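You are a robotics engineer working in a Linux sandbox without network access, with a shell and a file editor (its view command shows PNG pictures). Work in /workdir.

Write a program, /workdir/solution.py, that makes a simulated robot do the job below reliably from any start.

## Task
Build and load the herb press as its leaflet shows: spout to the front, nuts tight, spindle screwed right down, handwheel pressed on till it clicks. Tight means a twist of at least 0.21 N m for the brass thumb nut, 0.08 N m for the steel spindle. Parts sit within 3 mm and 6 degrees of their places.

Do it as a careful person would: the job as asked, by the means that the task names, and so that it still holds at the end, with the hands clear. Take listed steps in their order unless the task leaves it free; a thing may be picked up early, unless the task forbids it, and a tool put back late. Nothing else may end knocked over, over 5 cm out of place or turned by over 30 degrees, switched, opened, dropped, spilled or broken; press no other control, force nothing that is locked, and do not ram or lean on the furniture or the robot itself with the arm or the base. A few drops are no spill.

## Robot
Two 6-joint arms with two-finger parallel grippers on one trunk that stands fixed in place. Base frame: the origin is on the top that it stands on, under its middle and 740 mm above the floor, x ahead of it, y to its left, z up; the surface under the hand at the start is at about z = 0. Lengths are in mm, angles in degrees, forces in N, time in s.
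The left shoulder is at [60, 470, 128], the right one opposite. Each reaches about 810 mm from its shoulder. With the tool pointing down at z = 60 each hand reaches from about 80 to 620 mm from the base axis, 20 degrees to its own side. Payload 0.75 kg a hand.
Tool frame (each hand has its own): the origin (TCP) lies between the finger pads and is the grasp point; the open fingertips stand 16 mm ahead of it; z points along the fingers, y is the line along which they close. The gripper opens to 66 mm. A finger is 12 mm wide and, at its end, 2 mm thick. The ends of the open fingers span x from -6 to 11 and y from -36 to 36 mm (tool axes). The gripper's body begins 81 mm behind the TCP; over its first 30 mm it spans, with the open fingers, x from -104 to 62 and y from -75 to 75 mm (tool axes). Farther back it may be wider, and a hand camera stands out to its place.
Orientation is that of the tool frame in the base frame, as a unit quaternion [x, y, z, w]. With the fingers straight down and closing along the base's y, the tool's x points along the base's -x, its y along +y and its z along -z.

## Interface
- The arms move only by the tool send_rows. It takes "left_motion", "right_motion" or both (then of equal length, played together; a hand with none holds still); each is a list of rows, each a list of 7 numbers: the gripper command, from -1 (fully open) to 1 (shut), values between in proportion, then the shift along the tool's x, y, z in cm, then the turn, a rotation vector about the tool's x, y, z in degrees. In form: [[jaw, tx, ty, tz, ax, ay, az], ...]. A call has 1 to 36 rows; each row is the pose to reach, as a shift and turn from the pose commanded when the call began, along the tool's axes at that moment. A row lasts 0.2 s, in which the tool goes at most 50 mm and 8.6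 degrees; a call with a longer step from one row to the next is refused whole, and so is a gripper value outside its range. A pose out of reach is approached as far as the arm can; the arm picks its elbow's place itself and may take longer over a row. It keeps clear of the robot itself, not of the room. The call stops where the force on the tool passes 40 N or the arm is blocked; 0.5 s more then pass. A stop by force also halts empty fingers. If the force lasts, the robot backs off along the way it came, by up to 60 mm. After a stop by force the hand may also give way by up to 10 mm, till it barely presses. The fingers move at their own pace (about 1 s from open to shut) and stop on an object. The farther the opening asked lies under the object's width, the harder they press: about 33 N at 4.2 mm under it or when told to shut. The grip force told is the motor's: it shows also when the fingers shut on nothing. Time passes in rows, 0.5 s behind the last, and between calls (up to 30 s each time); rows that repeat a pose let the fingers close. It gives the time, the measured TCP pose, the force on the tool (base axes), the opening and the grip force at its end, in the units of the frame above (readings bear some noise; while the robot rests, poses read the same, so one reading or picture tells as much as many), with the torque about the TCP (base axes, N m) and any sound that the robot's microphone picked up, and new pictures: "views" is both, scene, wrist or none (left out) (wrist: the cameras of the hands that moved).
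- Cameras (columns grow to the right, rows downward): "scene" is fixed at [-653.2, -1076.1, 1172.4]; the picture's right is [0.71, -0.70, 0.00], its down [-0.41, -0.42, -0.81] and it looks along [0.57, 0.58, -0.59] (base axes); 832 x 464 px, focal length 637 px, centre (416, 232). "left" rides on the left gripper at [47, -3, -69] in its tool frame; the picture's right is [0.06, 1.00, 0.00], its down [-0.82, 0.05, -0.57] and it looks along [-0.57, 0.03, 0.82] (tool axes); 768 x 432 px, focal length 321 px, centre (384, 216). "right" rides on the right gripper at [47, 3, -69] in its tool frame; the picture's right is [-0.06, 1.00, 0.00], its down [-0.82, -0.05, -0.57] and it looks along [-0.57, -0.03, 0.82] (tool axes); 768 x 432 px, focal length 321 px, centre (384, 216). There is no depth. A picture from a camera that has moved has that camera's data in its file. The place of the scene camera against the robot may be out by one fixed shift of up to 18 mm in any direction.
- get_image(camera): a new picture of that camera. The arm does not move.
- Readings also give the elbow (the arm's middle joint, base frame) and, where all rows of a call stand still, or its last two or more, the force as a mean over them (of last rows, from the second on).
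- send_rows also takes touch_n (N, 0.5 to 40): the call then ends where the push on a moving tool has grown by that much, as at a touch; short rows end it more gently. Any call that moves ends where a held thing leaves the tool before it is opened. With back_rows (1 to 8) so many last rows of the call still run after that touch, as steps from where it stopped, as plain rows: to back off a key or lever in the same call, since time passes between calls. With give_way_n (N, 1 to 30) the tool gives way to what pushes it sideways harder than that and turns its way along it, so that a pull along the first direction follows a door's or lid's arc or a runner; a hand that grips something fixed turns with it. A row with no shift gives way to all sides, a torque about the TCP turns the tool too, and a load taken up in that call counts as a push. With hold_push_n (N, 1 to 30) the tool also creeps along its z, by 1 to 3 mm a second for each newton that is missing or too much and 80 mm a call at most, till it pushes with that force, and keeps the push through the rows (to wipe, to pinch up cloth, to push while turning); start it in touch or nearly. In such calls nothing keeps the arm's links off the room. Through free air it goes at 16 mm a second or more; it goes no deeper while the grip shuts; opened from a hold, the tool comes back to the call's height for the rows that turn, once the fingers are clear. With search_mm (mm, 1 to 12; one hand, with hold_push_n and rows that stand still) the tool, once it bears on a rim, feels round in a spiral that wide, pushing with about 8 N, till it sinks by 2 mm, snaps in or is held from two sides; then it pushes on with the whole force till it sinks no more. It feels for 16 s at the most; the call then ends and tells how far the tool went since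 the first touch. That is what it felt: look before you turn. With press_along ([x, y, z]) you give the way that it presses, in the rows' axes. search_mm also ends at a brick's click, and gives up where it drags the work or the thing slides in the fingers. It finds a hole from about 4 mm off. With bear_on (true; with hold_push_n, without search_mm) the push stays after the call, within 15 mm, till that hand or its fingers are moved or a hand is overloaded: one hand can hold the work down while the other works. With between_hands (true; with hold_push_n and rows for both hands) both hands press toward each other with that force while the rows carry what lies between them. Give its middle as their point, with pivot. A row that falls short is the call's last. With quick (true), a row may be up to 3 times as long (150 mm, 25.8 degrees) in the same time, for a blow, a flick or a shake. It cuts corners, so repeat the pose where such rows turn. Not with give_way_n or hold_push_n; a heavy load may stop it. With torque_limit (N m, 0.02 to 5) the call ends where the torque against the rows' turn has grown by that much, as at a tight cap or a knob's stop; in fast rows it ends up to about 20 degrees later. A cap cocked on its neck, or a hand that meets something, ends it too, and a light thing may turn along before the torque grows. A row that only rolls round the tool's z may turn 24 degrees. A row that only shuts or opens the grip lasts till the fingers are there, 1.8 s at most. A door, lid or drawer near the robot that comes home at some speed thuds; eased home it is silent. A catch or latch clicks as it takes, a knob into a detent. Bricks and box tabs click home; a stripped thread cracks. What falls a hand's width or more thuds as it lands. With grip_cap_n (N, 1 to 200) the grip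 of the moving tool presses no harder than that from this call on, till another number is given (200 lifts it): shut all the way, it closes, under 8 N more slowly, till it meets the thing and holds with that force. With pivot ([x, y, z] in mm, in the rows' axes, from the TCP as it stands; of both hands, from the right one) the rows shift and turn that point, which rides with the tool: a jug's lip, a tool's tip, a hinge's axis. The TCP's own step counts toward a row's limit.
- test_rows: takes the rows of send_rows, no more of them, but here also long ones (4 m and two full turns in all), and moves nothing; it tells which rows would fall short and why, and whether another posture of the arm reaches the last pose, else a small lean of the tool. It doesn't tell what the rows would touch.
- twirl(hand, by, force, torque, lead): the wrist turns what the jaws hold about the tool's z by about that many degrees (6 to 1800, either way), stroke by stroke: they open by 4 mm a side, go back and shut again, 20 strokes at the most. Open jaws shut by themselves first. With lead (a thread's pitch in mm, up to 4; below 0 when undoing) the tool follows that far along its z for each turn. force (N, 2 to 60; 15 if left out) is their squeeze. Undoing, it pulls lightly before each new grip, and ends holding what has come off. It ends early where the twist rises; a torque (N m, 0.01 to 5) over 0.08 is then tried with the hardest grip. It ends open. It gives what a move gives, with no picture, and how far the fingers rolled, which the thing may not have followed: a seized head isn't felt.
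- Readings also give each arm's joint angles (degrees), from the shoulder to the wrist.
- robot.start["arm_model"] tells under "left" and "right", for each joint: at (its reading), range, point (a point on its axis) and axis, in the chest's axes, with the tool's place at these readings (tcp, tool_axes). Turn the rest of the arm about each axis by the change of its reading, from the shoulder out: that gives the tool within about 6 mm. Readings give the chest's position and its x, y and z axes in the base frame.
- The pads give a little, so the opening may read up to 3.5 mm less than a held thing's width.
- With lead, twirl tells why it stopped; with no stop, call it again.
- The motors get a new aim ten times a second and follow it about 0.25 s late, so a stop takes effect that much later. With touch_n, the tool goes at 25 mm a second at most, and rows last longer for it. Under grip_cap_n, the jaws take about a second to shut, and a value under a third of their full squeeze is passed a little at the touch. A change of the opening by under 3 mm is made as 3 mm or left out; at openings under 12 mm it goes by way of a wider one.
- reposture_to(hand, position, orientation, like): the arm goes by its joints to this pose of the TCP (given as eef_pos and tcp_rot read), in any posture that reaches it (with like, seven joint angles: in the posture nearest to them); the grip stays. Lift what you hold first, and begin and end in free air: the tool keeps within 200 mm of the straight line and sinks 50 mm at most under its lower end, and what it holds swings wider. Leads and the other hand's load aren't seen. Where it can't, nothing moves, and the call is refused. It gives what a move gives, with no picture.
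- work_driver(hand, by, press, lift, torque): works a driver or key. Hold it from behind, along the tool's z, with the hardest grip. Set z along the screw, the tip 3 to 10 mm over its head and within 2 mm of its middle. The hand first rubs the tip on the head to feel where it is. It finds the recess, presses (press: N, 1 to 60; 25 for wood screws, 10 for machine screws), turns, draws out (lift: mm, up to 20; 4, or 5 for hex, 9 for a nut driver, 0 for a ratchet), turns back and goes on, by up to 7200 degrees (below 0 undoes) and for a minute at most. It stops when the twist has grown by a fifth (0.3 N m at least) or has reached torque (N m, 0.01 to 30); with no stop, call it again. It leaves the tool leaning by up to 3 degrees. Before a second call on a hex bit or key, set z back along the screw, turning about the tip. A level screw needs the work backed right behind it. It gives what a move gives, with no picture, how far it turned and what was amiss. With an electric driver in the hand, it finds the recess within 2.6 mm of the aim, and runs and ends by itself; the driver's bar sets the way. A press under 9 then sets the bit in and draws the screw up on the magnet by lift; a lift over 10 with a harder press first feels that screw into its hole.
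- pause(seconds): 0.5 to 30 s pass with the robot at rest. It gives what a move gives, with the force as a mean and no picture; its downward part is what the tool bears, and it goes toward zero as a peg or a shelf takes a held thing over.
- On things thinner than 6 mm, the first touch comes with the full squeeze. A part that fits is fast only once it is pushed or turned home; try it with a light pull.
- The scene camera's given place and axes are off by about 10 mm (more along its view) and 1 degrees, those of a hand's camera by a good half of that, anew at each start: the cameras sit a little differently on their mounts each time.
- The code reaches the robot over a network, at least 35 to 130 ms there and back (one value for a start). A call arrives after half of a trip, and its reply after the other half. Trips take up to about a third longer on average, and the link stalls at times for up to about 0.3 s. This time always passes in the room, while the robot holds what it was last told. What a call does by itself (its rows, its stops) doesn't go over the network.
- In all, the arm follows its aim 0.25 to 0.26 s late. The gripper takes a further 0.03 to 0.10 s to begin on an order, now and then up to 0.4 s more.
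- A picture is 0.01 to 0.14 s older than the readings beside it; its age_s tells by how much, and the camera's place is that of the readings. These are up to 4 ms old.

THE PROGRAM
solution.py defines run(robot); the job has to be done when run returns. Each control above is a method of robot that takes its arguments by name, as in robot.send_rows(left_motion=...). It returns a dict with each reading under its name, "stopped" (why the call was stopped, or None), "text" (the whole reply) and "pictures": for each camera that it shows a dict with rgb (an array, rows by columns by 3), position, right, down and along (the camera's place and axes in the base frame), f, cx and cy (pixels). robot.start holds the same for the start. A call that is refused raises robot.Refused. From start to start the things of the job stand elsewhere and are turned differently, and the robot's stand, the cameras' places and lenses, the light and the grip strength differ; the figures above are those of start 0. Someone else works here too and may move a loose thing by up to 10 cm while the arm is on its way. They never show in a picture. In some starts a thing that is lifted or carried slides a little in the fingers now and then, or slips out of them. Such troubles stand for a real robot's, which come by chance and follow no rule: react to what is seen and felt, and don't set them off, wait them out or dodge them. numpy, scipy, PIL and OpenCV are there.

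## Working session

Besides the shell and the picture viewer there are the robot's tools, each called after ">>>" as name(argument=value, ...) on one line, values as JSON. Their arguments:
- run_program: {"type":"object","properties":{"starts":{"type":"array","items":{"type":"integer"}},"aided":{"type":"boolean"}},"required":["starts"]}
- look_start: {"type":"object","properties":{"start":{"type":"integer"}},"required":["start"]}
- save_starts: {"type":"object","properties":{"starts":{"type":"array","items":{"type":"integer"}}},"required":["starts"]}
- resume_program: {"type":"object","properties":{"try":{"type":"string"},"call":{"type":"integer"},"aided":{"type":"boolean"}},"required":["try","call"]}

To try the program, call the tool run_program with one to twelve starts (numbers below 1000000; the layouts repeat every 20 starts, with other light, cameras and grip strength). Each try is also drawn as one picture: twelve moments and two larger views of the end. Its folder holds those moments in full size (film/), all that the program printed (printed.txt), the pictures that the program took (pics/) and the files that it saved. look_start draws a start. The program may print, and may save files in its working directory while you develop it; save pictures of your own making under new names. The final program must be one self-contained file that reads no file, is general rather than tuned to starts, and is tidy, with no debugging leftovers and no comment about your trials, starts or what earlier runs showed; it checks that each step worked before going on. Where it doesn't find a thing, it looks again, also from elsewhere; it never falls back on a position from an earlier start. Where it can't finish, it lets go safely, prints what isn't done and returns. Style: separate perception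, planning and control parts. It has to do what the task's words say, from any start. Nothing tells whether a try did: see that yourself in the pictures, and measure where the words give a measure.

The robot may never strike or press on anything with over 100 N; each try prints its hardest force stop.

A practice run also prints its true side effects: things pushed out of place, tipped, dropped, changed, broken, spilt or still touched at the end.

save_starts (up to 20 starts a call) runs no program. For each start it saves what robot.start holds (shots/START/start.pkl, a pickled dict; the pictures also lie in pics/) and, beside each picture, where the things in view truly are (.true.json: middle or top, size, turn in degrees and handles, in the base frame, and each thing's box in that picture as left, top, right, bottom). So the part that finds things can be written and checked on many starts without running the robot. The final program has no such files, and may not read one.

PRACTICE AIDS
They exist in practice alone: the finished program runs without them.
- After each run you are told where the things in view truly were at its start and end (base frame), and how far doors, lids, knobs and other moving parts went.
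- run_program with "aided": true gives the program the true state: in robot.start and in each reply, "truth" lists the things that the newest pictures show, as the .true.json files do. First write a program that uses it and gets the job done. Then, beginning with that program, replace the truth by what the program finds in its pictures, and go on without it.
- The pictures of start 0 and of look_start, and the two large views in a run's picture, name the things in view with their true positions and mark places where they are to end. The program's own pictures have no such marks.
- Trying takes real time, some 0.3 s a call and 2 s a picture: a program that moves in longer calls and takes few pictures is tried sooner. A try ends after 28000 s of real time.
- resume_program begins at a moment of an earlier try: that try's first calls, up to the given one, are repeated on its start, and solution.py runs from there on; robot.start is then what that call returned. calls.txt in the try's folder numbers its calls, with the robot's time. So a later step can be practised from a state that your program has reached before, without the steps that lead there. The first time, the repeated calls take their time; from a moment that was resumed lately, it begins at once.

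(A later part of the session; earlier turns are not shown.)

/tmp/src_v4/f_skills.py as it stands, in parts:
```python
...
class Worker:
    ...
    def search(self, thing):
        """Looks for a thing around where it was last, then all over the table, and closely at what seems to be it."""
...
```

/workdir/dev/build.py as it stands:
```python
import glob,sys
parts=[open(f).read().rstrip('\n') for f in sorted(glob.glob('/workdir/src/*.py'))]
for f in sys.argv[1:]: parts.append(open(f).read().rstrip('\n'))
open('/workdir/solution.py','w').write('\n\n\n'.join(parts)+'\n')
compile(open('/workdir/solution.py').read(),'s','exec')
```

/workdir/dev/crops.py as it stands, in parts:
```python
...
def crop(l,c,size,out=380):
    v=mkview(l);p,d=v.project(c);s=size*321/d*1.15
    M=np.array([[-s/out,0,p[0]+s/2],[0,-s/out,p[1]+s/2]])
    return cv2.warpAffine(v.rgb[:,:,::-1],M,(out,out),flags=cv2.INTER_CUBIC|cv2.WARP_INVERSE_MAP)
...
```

```bash
cd /workdir && python3 dev/build.py && python3 dev/lint.py | grep -v '^comment'; sed -n 1,60p solution.py; diff /tmp/solution_v4.py solution.py; cp solution.py /tmp/solution_v5.py; rm -rf /tmp/src_v5; cp -r src /tmp/src_v5; grep -nE "open\(|pickle|truth|import " solution.py
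```

```text
local __init__ cells
local __init__ cells
2540
"""Builds and loads the herb press with two arms.

The file has five parts: geometry, models of the robot and the things, perception, planning and control;
the job that uses them comes last. Lengths are in mm and angles in radians unless noted.
"""
import contextlib
import functools
import itertools
import math
from collections import Counter
from dataclasses import dataclass, field, replace

import cv2
import numpy as np
from scipy import linalg, ndimage
from scipy.spatial import ConvexHull, cKDTree
from scipy.spatial.transform import Rotation

# ======================================================================================
# Geometry
# ======================================================================================

DEG = np.pi / 180
UP = np.array([0.0, 0.0, 1.0])


def unit(v):
    v = np.asarray(v, float)
    return v / (np.linalg.norm(v, axis=-1, keepdims=True) + 1e-12)


def rot_y(a):
    c, s = math.cos(a), math.sin(a)
    return np.array([[c, 0, s], [0, 1, 0], [-s, 0, c]])


def rot_z(a):
    c, s = math.cos(a), math.sin(a)
    return np.array([[c, -s, 0], [s, c, 0], [0, 0, 1]])


def rot_exp(vector):
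    return Rotation.from_rotvec(vector).as_matrix()


def rot_log(matrix):
    return Rotation.from_matrix(matrix).as_rotvec()


def frame(position=(0, 0, 0), rotation=None):
    pose = np.eye(4)
    pose[:3, 3] = position
    if rotation is not None:
        pose[:3, :3] = rotation
    return pose


def inverse(pose):
    return frame(-pose[:3, :3].T @ pose[:3, 3], pose[:3, :3].T)

1020c1020
<         """Finds the camera's place on the hand from where it sees the fingers."""
---
>         """Finds the camera's place on the hand, which may be well forward or back, from where it sees the fingers."""
1023,1025c1023,1027
<             view = View(shot.picture, nominal)
<             fit = fit_bodies(view, [Body(finger_shape(round(shot.gap, 1)))], view.eye, spread(4, 0.4), width=9)
<             twists.append((fit.score, twist_between(nominal, inverse(fit.motion) @ nominal)))
---
>             view, fingers = View(shot.picture, None), Body(finger_shape(round(shot.gap, 1)))
>             for forward in (-14, -7, 0, 7, 14, 21):
>                 view.pose = nominal @ frame(forward * UP)
>                 fit = fit_bodies(view, [fingers], view.eye, spread(4, 0.4), width=9)
>                 twists.append((fit.score, twist_between(nominal, inverse(fit.motion) @ view.pose)))
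1289,1290c1291,1292
<     The place is that of the best match; of the poses at that place, the one that explains most edges wins.
<     A match counts for less if it leans far, where the thing was missed before, and on other things.
---
>     The place is that of the best match, which counts for less where the thing was missed before; of the poses at
>     that place, the one that explains most edges wins. A match is trusted less if it leans far or lies on other things.
1301,1302d1302
<             trust *= 0.8 ** sum(np.linalg.norm(option.middle - miss) < 12 for miss in lost.misses[:-1])
<             trust *= table.trust_at(option.middle)
1304,1305c1304,1307
<                 found.append((trust * score, option))
<     score, best = max(found, key=lambda match: match[0])
---
>                 found.append((trust * table.trust_at(option.middle) * score, option))
>     worth = [score * 0.8 ** sum(np.linalg.norm(thing.middle - miss) < 20 for miss in lost.misses[:-1])
>              for score, thing in found]
>     score, best = found[np.argmax(worth)]
1309c1311
<     return score, max(rivals, key=lambda rival: rival[0])[1]
---
>     return max(worth), max(rivals, key=lambda rival: rival[0])[1]
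1661c1663
<             raise Trouble(f"no way was found to bring the {kind.name} to its place")
---
>             raise Lost(thing, "can't be brought to its place as it seems to lie")
6:import contextlib
7:import functools
8:import itertools
9:import math
10:from collections import Counter
11:from dataclasses import dataclass, field, replace
13:import cv2
14:import numpy as np
15:from scipy import linalg, ndimage
16:from scipy.spatial import ConvexHull, cKDTree
17:from scipy.spatial.transform import Rotation
```

>>> run_program(starts=[60002,61003,62006,63010,64012,65013,66015,67017])

```text
start 60002: the program ran to its end; ended at 1179 s after 763 calls; force stops 0; side effects: none; picture: runs/069_start60002/film.png
truly, at the start (base frame, mm): drip pan middle [250.0, -125.0, 10.0], turned 26.0 degrees; brass sieve middle [329.0, 321.0, 27.0], turned -89.0 degrees; perforated cylinder middle [463.0, 43.0, 30.0], turned -40.0 degrees; herb bag middle [467.0, -158.0, 10.0], turned -123.0 degrees; white divider middle [331.0, 241.0, 25.0], turned -89.0 degrees; herb bag middle [399.0, -288.0, 10.0], turned 134.0 degrees; steel ram middle [462.0, -59.0, 15.0], turned -113.0 degrees; black pillar middle [466.0, 324.0, 59.0], turned -89.0 degrees; black pillar middle [467.0, 267.0, 59.0], turned -89.0 degrees; blue crossbeam middle [186.0, 44.0, 9.0], turned 166.0 degrees; brass thumb nut middle [401.0, 330.0, 18.0], turned -89.0 degrees; brass thumb nut middle [402.0, 280.0, 18.0], turned -89.0 degrees; steel spindle middle [411.0, 226.0, 47.0], turned -89.0 degrees; red handwheel middle [214.0, 151.0, 9.0], turned 165.0 degrees; wooden parts board middle [392.0, 278.0, 20.0], turned -89.0 degrees; green sprayer middle [280.0, -405.0, 46.0], turned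 -59.0 degrees
truly, at the end (base frame, mm): drip pan middle [338.0, 50.0, 24.0], turned -90.0 degrees; brass sieve middle [350.0, 49.0, 23.0], turned 167.0 degrees; perforated cylinder middle [350.0, 49.0, 53.0], turned 6.0 degrees; steel ram middle [350.0, 49.0, 83.0], turned -113.0 degrees; black pillar middle [350.0, 123.0, 63.0], turned -104.0 degrees; blue crossbeam middle [350.0, 51.0, 121.0], turned -90.0 degrees; brass thumb nut middle [350.0, 122.0, 137.0], turned -151.0 degrees; brass thumb nut middle [350.0, -22.0, 137.0], turned -79.0 degrees; red handwheel middle [350.0, 51.0, 173.0], turned 165.0 degrees; green sprayer middle [280.0, -455.0, 46.0], turned -28.0 degrees; green sprayer middle [230.0, -455.0, 46.0], turned 65.0 degrees; green sprayer middle [280.0, -405.0, 46.0], turned -59.0 degrees; green sprayer middle [230.0, -405.0, 46.0], turned 34.0 degrees; green sprayer middle [280.0, -505.0, 46.0], turned 3.0 degrees; green sprayer middle [230.0, -505.0, 46.0], turned 96.0 degrees; pink sprayer holder middle [255.0, -455.0, 24.0], turned -90.0 degrees
The thumb nut is tightened to 0.33 N m.
The thumb nut is tightened to 0.40 N m.
The spindle is tightened to 0.23 N m.
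The handwheel has clicked home.
The press is built and loaded.

start 61003: the program ran to its end; ended at 1229 s after 783 calls; force stops 0; side effects: none; picture: runs/069_start61003/film.png
truly, at the start (base frame, mm): drip pan middle [461.0, 59.0, 10.0], turned 170.0 degrees; brass sieve middle [337.0, 310.0, 27.0], turned -80.0 degrees; perforated cylinder middle [299.0, -123.0, 30.0], turned 78.0 degrees; herb bag middle [221.0, -127.0, 10.0], turned -120.0 degrees; white divider middle [351.0, 231.0, 25.0], turned -80.0 degrees; herb bag middle [469.0, -159.0, 10.0], turned -103.0 degrees; steel ram middle [531.0, -228.0, 15.0], turned -165.0 degrees; black pillar middle [472.0, 333.0, 59.0], turned -80.0 degrees; black pillar middle [482.0, 277.0, 59.0], turned -80.0 degrees; blue crossbeam middle [139.0, -79.0, 9.0], turned 101.0 degrees; brass thumb nut middle [407.0, 329.0, 18.0], turned -80.0 degrees; brass thumb nut middle [416.0, 280.0, 18.0], turned -80.0 degrees; steel spindle middle [449.0, 152.0, 11.0], turned 135.0 degrees; red handwheel middle [145.0, 192.0, 9.0], turned -36.0 degrees; green sprayer middle [280.0, -405.0, 46.0], turned -59.0 degrees; green sprayer middle [230.0, -405.0, 46.0], turned 34.0 degrees
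truly, at the end (base frame, mm): drip pan middle [340.0, 51.0, 24.0], turned -90.0 degrees; brass sieve middle [350.0, 51.0, 23.0], turned -95.0 degrees; perforated cylinder middle [349.0, 51.0, 53.0], turned -132.0 degrees; steel ram middle [349.0, 50.0, 83.0], turned -150.0 degrees; black pillar middle [350.0, 123.0, 63.0], turned -110.0 degrees; black pillar middle [350.0, -22.0, 63.0], turned -110.0 degrees; blue crossbeam middle [350.0, 50.0, 121.0], turned 90.0 degrees; brass thumb nut middle [350.0, 122.0, 137.0], turned -129.0 degrees; brass thumb nut middle [350.0, -22.0, 137.0], turned 170.0 degrees; steel spindle middle [350.0, 50.0, 137.0], turned 31.0 degrees; red handwheel middle [350.0, 50.0, 173.0], turned 10.0 degrees; green sprayer middle [280.0, -455.0, 46.0], turned -28.0 degrees; green sprayer middle [230.0, -455.0, 46.0], turned 65.0 degrees; green sprayer middle [280.0, -405.0, 46.0], turned -59.0 degrees; green sprayer middle [230.0, -405.0, 46.0], turned 34.0 degrees; green sprayer middle [280.0, -505.0, 46.0], turned 3.0 degrees
The thumb nut is tightened to 0.34 N m.
The thumb nut is tightened to 0.33 N m.
Trying again: the spindle slipped from the fingers.
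The spindle is tightened to 0.35 N m.
The handwheel has clicked home.
The press is built and loaded.

start 62006: the program ran to its end; ended at 1223 s after 808 calls; force stops 0; side effects: none; picture: runs/069_start62006/film.png
truly, at the start (base frame, mm): drip pan middle [251.0, -208.0, 10.0], turned -121.0 degrees; brass sieve middle [334.0, 355.0, 27.0], turned -93.0 degrees; perforated cylinder middle [330.0, -324.0, 30.0], turned -92.0 degrees; herb bag middle [378.0, -180.0, 10.0], turned -112.0 degrees; white divider middle [330.0, 275.0, 25.0], turned -93.0 degrees; herb bag middle [541.0, -202.0, 10.0], turned -27.0 degrees; steel ram middle [241.0, -75.0, 15.0], turned 10.0 degrees; black pillar middle [471.0, 347.0, 59.0], turned -93.0 degrees; black pillar middle [468.0, 290.0, 59.0], turned -93.0 degrees; blue crossbeam middle [99.0, 134.0, 9.0], turned -118.0 degrees; brass thumb nut middle [406.0, 358.0, 18.0], turned -93.0 degrees; brass thumb nut middle [404.0, 308.0, 18.0], turned -93.0 degrees; steel spindle middle [408.0, 253.0, 47.0], turned -93.0 degrees; red handwheel middle [216.0, 166.0, 9.0], turned 114.0 degrees; green sprayer middle [280.0, -405.0, 46.0], turned -59.0 degrees; green sprayer middle [230.0, -405.0, 46.0], turned 34.0 degrees
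truly, at the end (base frame, mm): drip pan middle [339.0, 50.0, 24.0], turned -89.0 degrees; brass sieve middle [350.0, 50.0, 23.0], turned 161.0 degrees; perforated cylinder middle [350.0, 50.0, 53.0], turned 42.0 degrees; steel ram middle [351.0, 51.0, 83.0], turned 82.0 degrees; black pillar middle [350.0, -22.0, 63.0], turned -136.0 degrees; black pillar middle [350.0, 122.0, 63.0], turned -107.0 degrees; blue crossbeam middle [351.0, 49.0, 121.0], turned -90.0 degrees; brass thumb nut middle [350.0, 122.0, 137.0], turned -157.0 degrees; brass thumb nut middle [350.0, -22.0, 137.0], turned -126.0 degrees; red handwheel middle [351.0, 49.0, 173.0], turned 114.0 degrees; green sprayer middle [280.0, -455.0, 46.0], turned -28.0 degrees; green sprayer middle [230.0, -455.0, 46.0], turned 65.0 degrees; green sprayer middle [280.0, -405.0, 46.0], turned -59.0 degrees; green sprayer middle [230.0, -405.0, 46.0], turned 34.0 degrees; green sprayer middle [280.0, -505.0, 46.0], turned 3.0 degrees; green sprayer middle [230.0, -505.0, 46.0], turned 96.0 degrees
The thumb nut is tightened to 0.35 N m.
The thumb nut is tightened to 0.30 N m.
The spindle is tightened to 0.27 N m.
The handwheel has clicked home.
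The press is built and loaded.

start 63010: the program ran to its end; ended at 1235 s after 738 calls; force stops 0; side effects: none; picture: runs/069_start63010/film.png
truly, at the start (base frame, mm): drip pan middle [459.0, -83.0, 10.0], turned -4.0 degrees; brass sieve middle [343.0, 351.0, 27.0], turned -94.0 degrees; perforated cylinder middle [232.0, -262.0, 30.0], turned 130.0 degrees; herb bag middle [324.0, -270.0, 10.0], turned 31.0 degrees; white divider middle [338.0, 271.0, 25.0], turned -94.0 degrees; herb bag middle [359.0, -165.0, 10.0], turned -124.0 degrees; steel ram middle [597.0, -223.0, 15.0], turned 165.0 degrees; black pillar middle [480.0, 342.0, 59.0], turned -94.0 degrees; black pillar middle [476.0, 285.0, 59.0], turned -94.0 degrees; blue crossbeam middle [225.0, -25.0, 9.0], turned -107.0 degrees; brass thumb nut middle [415.0, 353.0, 18.0], turned -94.0 degrees; brass thumb nut middle [412.0, 303.0, 18.0], turned -94.0 degrees; steel spindle middle [444.0, 187.0, 11.0], turned -104.0 degrees; red handwheel middle [228.0, 264.0, 9.0], turned -25.0 degrees; green sprayer middle [280.0, -405.0, 46.0], turned -59.0 degrees; green sprayer middle [230.0, -405.0, 46.0], turned 34.0 degrees
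truly, at the end (base frame, mm): drip pan middle [338.0, 49.0, 24.0], turned -89.0 degrees; brass sieve middle [349.0, 49.0, 23.0], turned -124.0 degrees; perforated cylinder middle [350.0, 49.0, 53.0], turned -95.0 degrees; steel ram middle [350.0, 49.0, 83.0], turned 150.0 degrees; black pillar middle [350.0, 123.0, 63.0], turned -124.0 degrees; black pillar middle [350.0, -22.0, 63.0], turned -123.0 degrees; blue crossbeam middle [349.0, 50.0, 121.0], turned -90.0 degrees; brass thumb nut middle [350.0, 122.0, 137.0], turned -143.0 degrees; brass thumb nut middle [350.0, -22.0, 137.0], turned 54.0 degrees; red handwheel middle [349.0, 50.0, 173.0], turned -40.0 degrees; green sprayer middle [280.0, -455.0, 46.0], turned -28.0 degrees; green sprayer middle [230.0, -455.0, 46.0], turned 65.0 degrees; green sprayer middle [280.0, -405.0, 46.0], turned -59.0 degrees; green sprayer middle [230.0, -405.0, 46.0], turned 34.0 degrees; green sprayer middle [280.0, -505.0, 46.0], turned 3.0 degrees; green sprayer middle [230.0, -505.0, 46.0], turned 96.0 degrees
The thumb nut is tightened to 0.38 N m.
The thumb nut is tightened to 0.33 N m.
The spindle is tightened to 0.25 N m.
The handwheel has clicked home.
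The press is built and loaded.

start 64012: the program ran to its end; ended at 1233 s after 804 calls; force stops 0; side effects: none; picture: runs/069_start64012/film.png
truly, at the start (base frame, mm): drip pan middle [479.0, -254.0, 10.0], turned -165.0 degrees; brass sieve middle [305.0, 323.0, 27.0], turned -71.0 degrees; perforated cylinder middle [232.0, 85.0, 30.0], turned 157.0 degrees; herb bag middle [457.0, -27.0, 10.0], turned 24.0 degrees; white divider middle [330.0, 247.0, 25.0], turned -71.0 degrees; herb bag middle [253.0, -201.0, 10.0], turned -83.0 degrees; steel ram middle [347.0, -155.0, 15.0], turned 5.0 degrees; black pillar middle [434.0, 366.0, 59.0], turned -71.0 degrees; black pillar middle [453.0, 312.0, 59.0], turned -71.0 degrees; blue crossbeam middle [153.0, -71.0, 9.0], turned 154.0 degrees; brass thumb nut middle [371.0, 352.0, 18.0], turned -71.0 degrees; brass thumb nut middle [387.0, 305.0, 18.0], turned -71.0 degrees; steel spindle middle [412.0, 256.0, 47.0], turned -71.0 degrees; red handwheel middle [99.0, 191.0, 9.0], turned 0.0 degrees; wooden parts board middle [378.0, 300.0, 20.0], turned -71.0 degrees; green sprayer middle [280.0, -405.0, 46.0], turned -59.0 degrees
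truly, at the end (base frame, mm): drip pan middle [339.0, 49.0, 24.0], turned -89.0 degrees; brass sieve middle [350.0, 50.0, 23.0], turned -176.0 degrees; perforated cylinder middle [350.0, 50.0, 53.0], turned 171.0 degrees; herb bag middle [349.0, 52.0, 59.0], turned -8.0 degrees; steel ram middle [350.0, 50.0, 83.0], turned 5.0 degrees; black pillar middle [350.0, 123.0, 63.0], turned -102.0 degrees; black pillar middle [350.0, -22.0, 63.0], turned -116.0 degrees; blue crossbeam middle [350.0, 50.0, 121.0], turned 90.0 degrees; brass thumb nut middle [350.0, 122.0, 137.0], turned -134.0 degrees; brass thumb nut middle [350.0, -22.0, 137.0], turned -104.0 degrees; steel spindle middle [350.0, 50.0, 137.0], turned -102.0 degrees; red handwheel middle [350.0, 50.0, 173.0], turned -146.0 degrees; green sprayer middle [280.0, -455.0, 46.0], turned -28.0 degrees; green sprayer middle [230.0, -455.0, 46.0], turned 65.0 degrees; green sprayer middle [280.0, -405.0, 46.0], turned -59.0 degrees; green sprayer middle [280.0, -505.0, 46.0], turned 3.0 degrees
Trying again: the drip pan slipped from the fingers.
The thumb nut is tightened to 0.33 N m.
The thumb nut is tightened to 0.34 N m.
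The spindle is tightened to 0.29 N m.
The handwheel has clicked home.
The press is built and loaded.

start 65013: the program ran to its end; ended at 1159 s after 762 calls; force stops 0; side effects: none; picture: runs/069_start65013/film.png
truly, at the start (base frame, mm): drip pan middle [449.0, -179.0, 10.0], turned -88.0 degrees; brass sieve middle [347.0, 448.0, 27.0], turned -105.0 degrees; perforated cylinder middle [477.0, 230.0, 30.0], turned 124.0 degrees; herb bag middle [246.0, -76.0, 10.0], turned -77.0 degrees; white divider middle [326.0, 371.0, 25.0], turned -105.0 degrees; herb bag middle [477.0, -55.0, 10.0], turned 124.0 degrees; steel ram middle [593.0, -144.0, 15.0], turned 105.0 degrees; black pillar middle [479.0, 411.0, 59.0], turned -105.0 degrees; black pillar middle [464.0, 356.0, 59.0], turned -105.0 degrees; blue crossbeam middle [298.0, -6.0, 9.0], turned 0.0 degrees; brass thumb nut middle [418.0, 435.0, 18.0], turned -105.0 degrees; brass thumb nut middle [424.0, 382.0, 18.0], turned 161.0 degrees; steel spindle middle [384.0, 274.0, 11.0], turned 43.0 degrees; red handwheel middle [154.0, 293.0, 9.0], turned -33.0 degrees; green sprayer middle [280.0, -305.0, 46.0], turned -59.0 degrees; green sprayer middle [230.0, -305.0, 46.0], turned 34.0 degrees
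truly, at the end (base frame, mm): drip pan middle [339.0, 150.0, 24.0], turned -90.0 degrees; brass sieve middle [350.0, 151.0, 23.0], turned -151.0 degrees; perforated cylinder middle [350.0, 150.0, 53.0], turned 35.0 degrees; black pillar middle [350.0, 78.0, 63.0], turned -150.0 degrees; blue crossbeam middle [351.0, 150.0, 121.0], turned -90.0 degrees; brass thumb nut middle [350.0, 78.0, 137.0], turned 83.0 degrees; steel spindle middle [351.0, 150.0, 137.0], turned 4.0 degrees; red handwheel middle [351.0, 150.0, 173.0], turned -18.0 degrees; green sprayer middle [280.0, -405.0, 46.0], turned 3.0 degrees; green sprayer middle [230.0, -405.0, 46.0], turned 96.0 degrees; green sprayer middle [280.0, -355.0, 46.0], turned -28.0 degrees; green sprayer middle [230.0, -355.0, 46.0], turned 65.0 degrees; green sprayer middle [280.0, -305.0, 46.0], turned -59.0 degrees; green sprayer middle [230.0, -305.0, 46.0], turned 34.0 degrees; pink sprayer holder middle [255.0, -355.0, 24.0], turned -90.0 degrees; orange cap middle [320.0, 550.0, 20.0], turned -90.0 degrees
The thumb nut is tightened to 0.35 N m.
The thumb nut is tightened to 0.35 N m.
The spindle is tightened to 0.24 N m.
The handwheel has clicked home.
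The press is built and loaded.

start 66015: the program ran to its end; ended at 1329 s after 813 calls; force stops 0; side effects: none; picture: runs/069_start66015/film.png
truly, at the start (base frame, mm): drip pan middle [267.0, -291.0, 10.0], turned -8.0 degrees; brass sieve middle [336.0, 228.0, 27.0], turned -89.0 degrees; perforated cylinder middle [245.0, -83.0, 30.0], turned -166.0 degrees; herb bag middle [460.0, -221.0, 10.0], turned 53.0 degrees; white divider middle [337.0, 148.0, 25.0], turned -89.0 degrees; herb bag middle [461.0, -132.0, 10.0], turned -180.0 degrees; steel ram middle [450.0, -314.0, 15.0], turned -2.0 degrees; black pillar middle [472.0, 231.0, 59.0], turned -89.0 degrees; black pillar middle [474.0, 174.0, 59.0], turned -89.0 degrees; blue crossbeam middle [125.0, -114.0, 9.0], turned 131.0 degrees; brass thumb nut middle [407.0, 237.0, 18.0], turned -89.0 degrees; brass thumb nut middle [408.0, 187.0, 18.0], turned -89.0 degrees; steel spindle middle [417.0, 133.0, 47.0], turned -89.0 degrees; red handwheel middle [134.0, 123.0, 9.0], turned 156.0 degrees; green sprayer middle [280.0, -505.0, 46.0], turned -59.0 degrees; white roller ball middle [320.0, 430.0, 19.0], turned 90.0 degrees
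truly, at the end (base frame, mm): drip pan middle [340.0, -51.0, 24.0], turned -91.0 degrees; brass sieve middle [350.0, -50.0, 23.0], turned -90.0 degrees; perforated cylinder middle [350.0, -50.0, 53.0], turned 179.0 degrees; steel ram middle [349.0, -51.0, 83.0], turned 163.0 degrees; black pillar middle [350.0, 23.0, 63.0], turned -120.0 degrees; black pillar middle [350.0, -122.0, 63.0], turned -90.0 degrees; blue crossbeam middle [350.0, -50.0, 121.0], turned 90.0 degrees; brass thumb nut middle [350.0, 22.0, 137.0], turned -139.0 degrees; brass thumb nut middle [350.0, -122.0, 137.0], turned -107.0 degrees; steel spindle middle [350.0, -50.0, 137.0], turned -104.0 degrees; red handwheel middle [350.0, -50.0, 173.0], turned -160.0 degrees; green sprayer middle [280.0, -505.0, 46.0], turned -59.0 degrees; green sprayer middle [230.0, -505.0, 46.0], turned 34.0 degrees; green sprayer middle [280.0, -555.0, 46.0], turned -28.0 degrees; green sprayer middle [230.0, -555.0, 46.0], turned 65.0 degrees; white roller ball middle [245.0, 430.0, 19.0], turned 90.0 degrees
The thumb nut is tightened to 0.38 N m.
The thumb nut is tightened to 0.37 N m.
The spindle is tightened to 0.26 N m.
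The handwheel has clicked home.
The press is built and loaded.

start 67017: the program ran to its end; ended at 1580 s after 877 calls; force stops 0; side effects: none; picture: runs/069_start67017/film.png
truly, at the start (base frame, mm): drip pan middle [339.0, -120.0, 10.0], turned 11.0 degrees; brass sieve middle [297.0, 423.0, 27.0], turned -80.0 degrees; perforated cylinder middle [291.0, 6.0, 30.0], turned 60.0 degrees; herb bag middle [444.0, 23.0, 10.0], turned -137.0 degrees; white divider middle [311.0, 345.0, 25.0], turned -80.0 degrees; herb bag middle [582.0, -168.0, 10.0], turned 28.0 degrees; steel ram middle [192.0, -6.0, 15.0], turned -131.0 degrees; black pillar middle [431.0, 448.0, 59.0], turned -80.0 degrees; black pillar middle [442.0, 392.0, 59.0], turned -80.0 degrees; blue crossbeam middle [144.0, 138.0, 9.0], turned -9.0 degrees; brass thumb nut middle [366.0, 443.0, 18.0], turned -80.0 degrees; brass thumb nut middle [375.0, 394.0, 18.0], turned -80.0 degrees; steel spindle middle [393.0, 342.0, 47.0], turned -80.0 degrees; red handwheel middle [170.0, 305.0, 9.0], turned 167.0 degrees; green sprayer middle [280.0, -305.0, 46.0], turned -59.0 degrees; green sprayer middle [230.0, -305.0, 46.0], turned 34.0 degrees
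truly, at the end (base frame, mm): drip pan middle [339.0, 150.0, 24.0], turned -90.0 degrees; brass sieve middle [350.0, 150.0, 23.0], turned -110.0 degrees; perforated cylinder middle [350.0, 151.0, 53.0], turned 76.0 degrees; steel ram middle [350.0, 150.0, 83.0], turned -86.0 degrees; black pillar middle [350.0, 79.0, 63.0], turned -140.0 degrees; black pillar middle [349.0, 223.0, 63.0], turned -110.0 degrees; blue crossbeam middle [349.0, 151.0, 121.0], turned -90.0 degrees; brass thumb nut middle [350.0, 222.0, 137.0], turned -143.0 degrees; brass thumb nut middle [350.0, 78.0, 137.0], turned -113.0 degrees; red handwheel middle [349.0, 151.0, 173.0], turned -172.0 degrees; green sprayer middle [280.0, -405.0, 46.0], turned 3.0 degrees; green sprayer middle [230.0, -405.0, 46.0], turned 96.0 degrees; green sprayer middle [280.0, -355.0, 46.0], turned -28.0 degrees; green sprayer middle [230.0, -355.0, 46.0], turned 65.0 degrees; green sprayer middle [280.0, -305.0, 46.0], turned -59.0 degrees; green sprayer middle [230.0, -305.0, 46.0], turned 34.0 degrees
Trying again: the ram slipped from the fingers.
Trying again: the ram was not found.
Trying again: the crossbeam slipped from the fingers.
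The thumb nut is tightened to 0.33 N m.
The thumb nut is tightened to 0.35 N m.
The spindle is tightened to 0.29 N m.
The handwheel has clicked home.
The press is built and loaded.
```

```bash
cd /workdir; cmp solution.py /tmp/solution_v5.py && echo "solution is v5"; ls runs/069_start67017/film | head -20; python3 - <<'E'
from PIL import Image
import glob
runs=sorted(glob.glob('runs/069_*'))
im=Image.new('RGB',(640*3,380*3),'black')
for i,r in enumerate(runs):
    f=Image.open(r+'/film.png');w,h=f.size
    im.paste(f.crop((0,h-380,640,h)),((i%3)*640,(i//3)*380))
im.save('pics/a.png');print(runs)
E
```

```text
solution is v5
00_0s.png
01_38s.png
02_106s.png
03_179s.png
04_249s.png
05_345s.png
06_510s.png
07_743s.png
08_964s.png
09_1188s.png
10_1389s.png
11_1580s.png
['runs/069_start60002', 'runs/069_start61003', 'runs/069_start62006', 'runs/069_start63010', 'runs/069_start64012', 'runs/069_start65013', 'runs/069_start66015', 'runs/069_start67017']
```

View /workdir/pics/a.png

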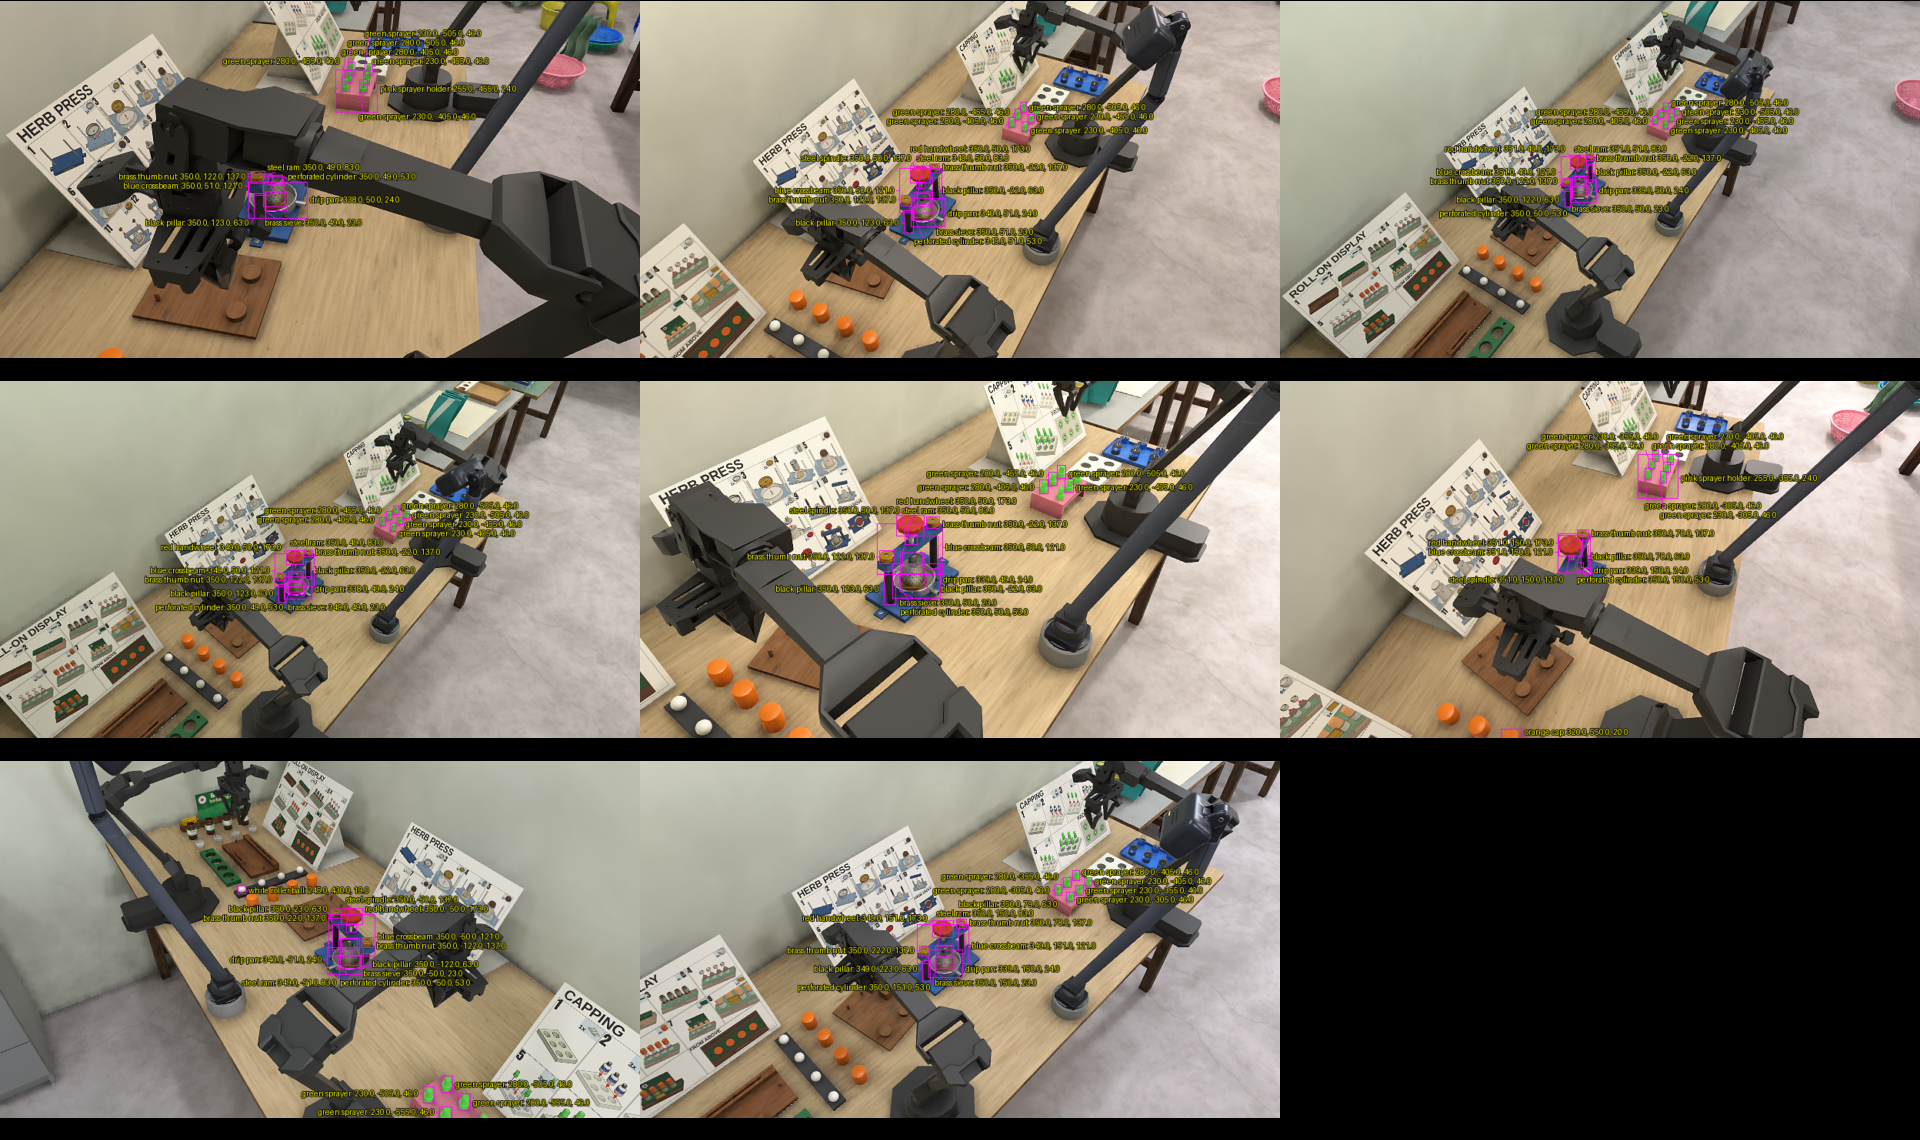

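View /workdir/runs/069_start67017/film.png

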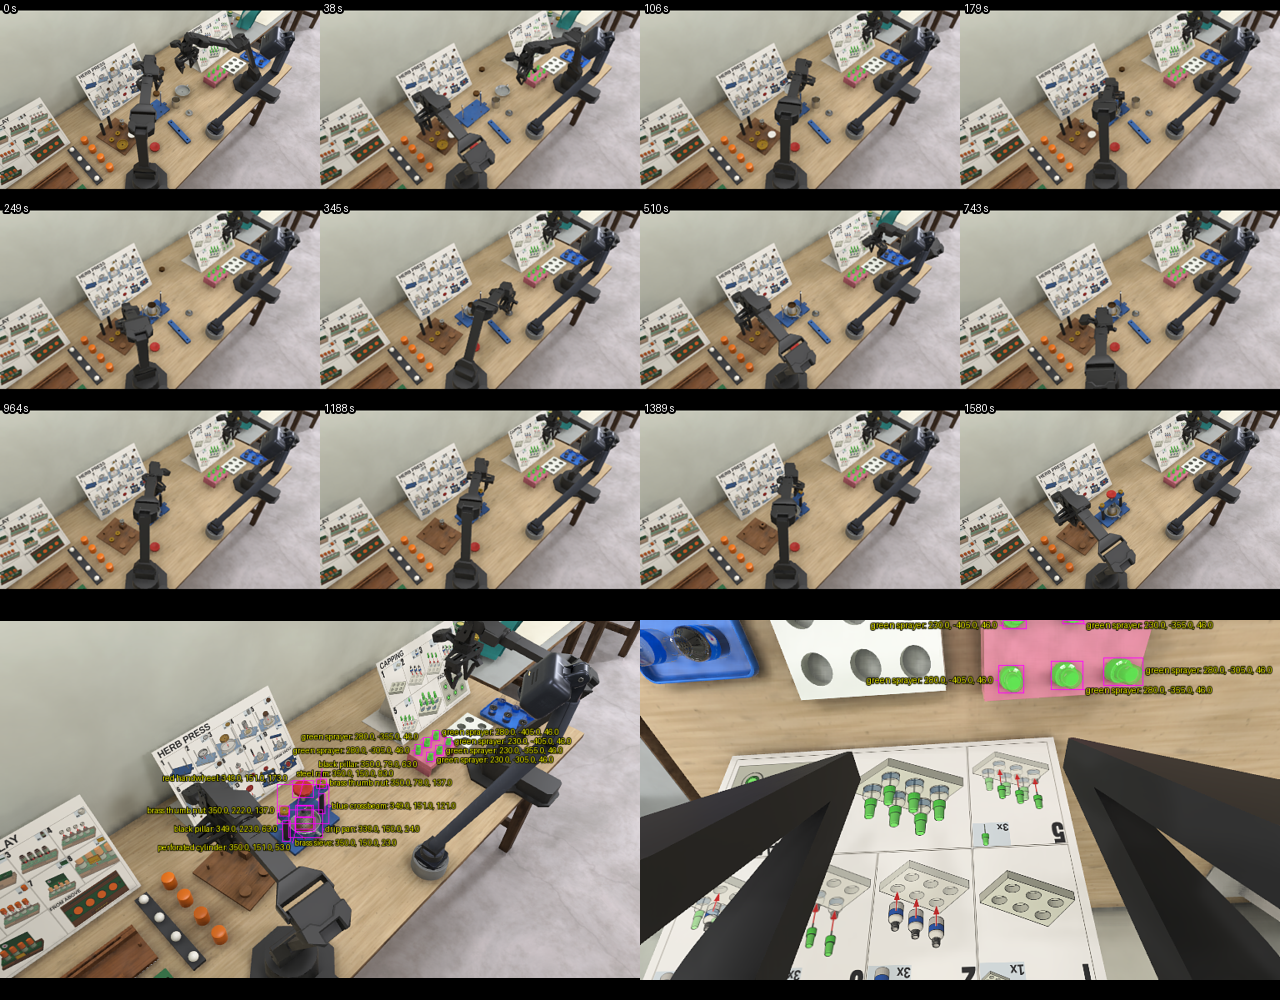

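```bash
cd /workdir && python3 - <<'E'
from PIL import Image
import glob,re
im=Image.new('RGB',(768*3,432*2),'black')
for row,r in enumerate(('runs/069_start60002','runs/069_start65013')):
    p=sorted(glob.glob(r+'/pics/*_left.png')+glob.glob(r+'/pics/*_right.png'),key=lambda n:int(re.search(r'/(\d+)_[a-z]+\.png',n)[1]))
    for i,n in enumerate((p[-9],p[-6],p[-1])):
        im.paste(Image.open(n),(i*768,row*432));print(n)
im.resize((1728,648)).save('pics/a.png')
E
```

```text
runs/069_start60002/pics/772_left.png
runs/069_start60002/pics/783_left.png
runs/069_start60002/pics/817_left.png
runs/069_start65013/pics/764_left.png
runs/069_start65013/pics/775_left.png
runs/069_start65013/pics/814_left.png
```

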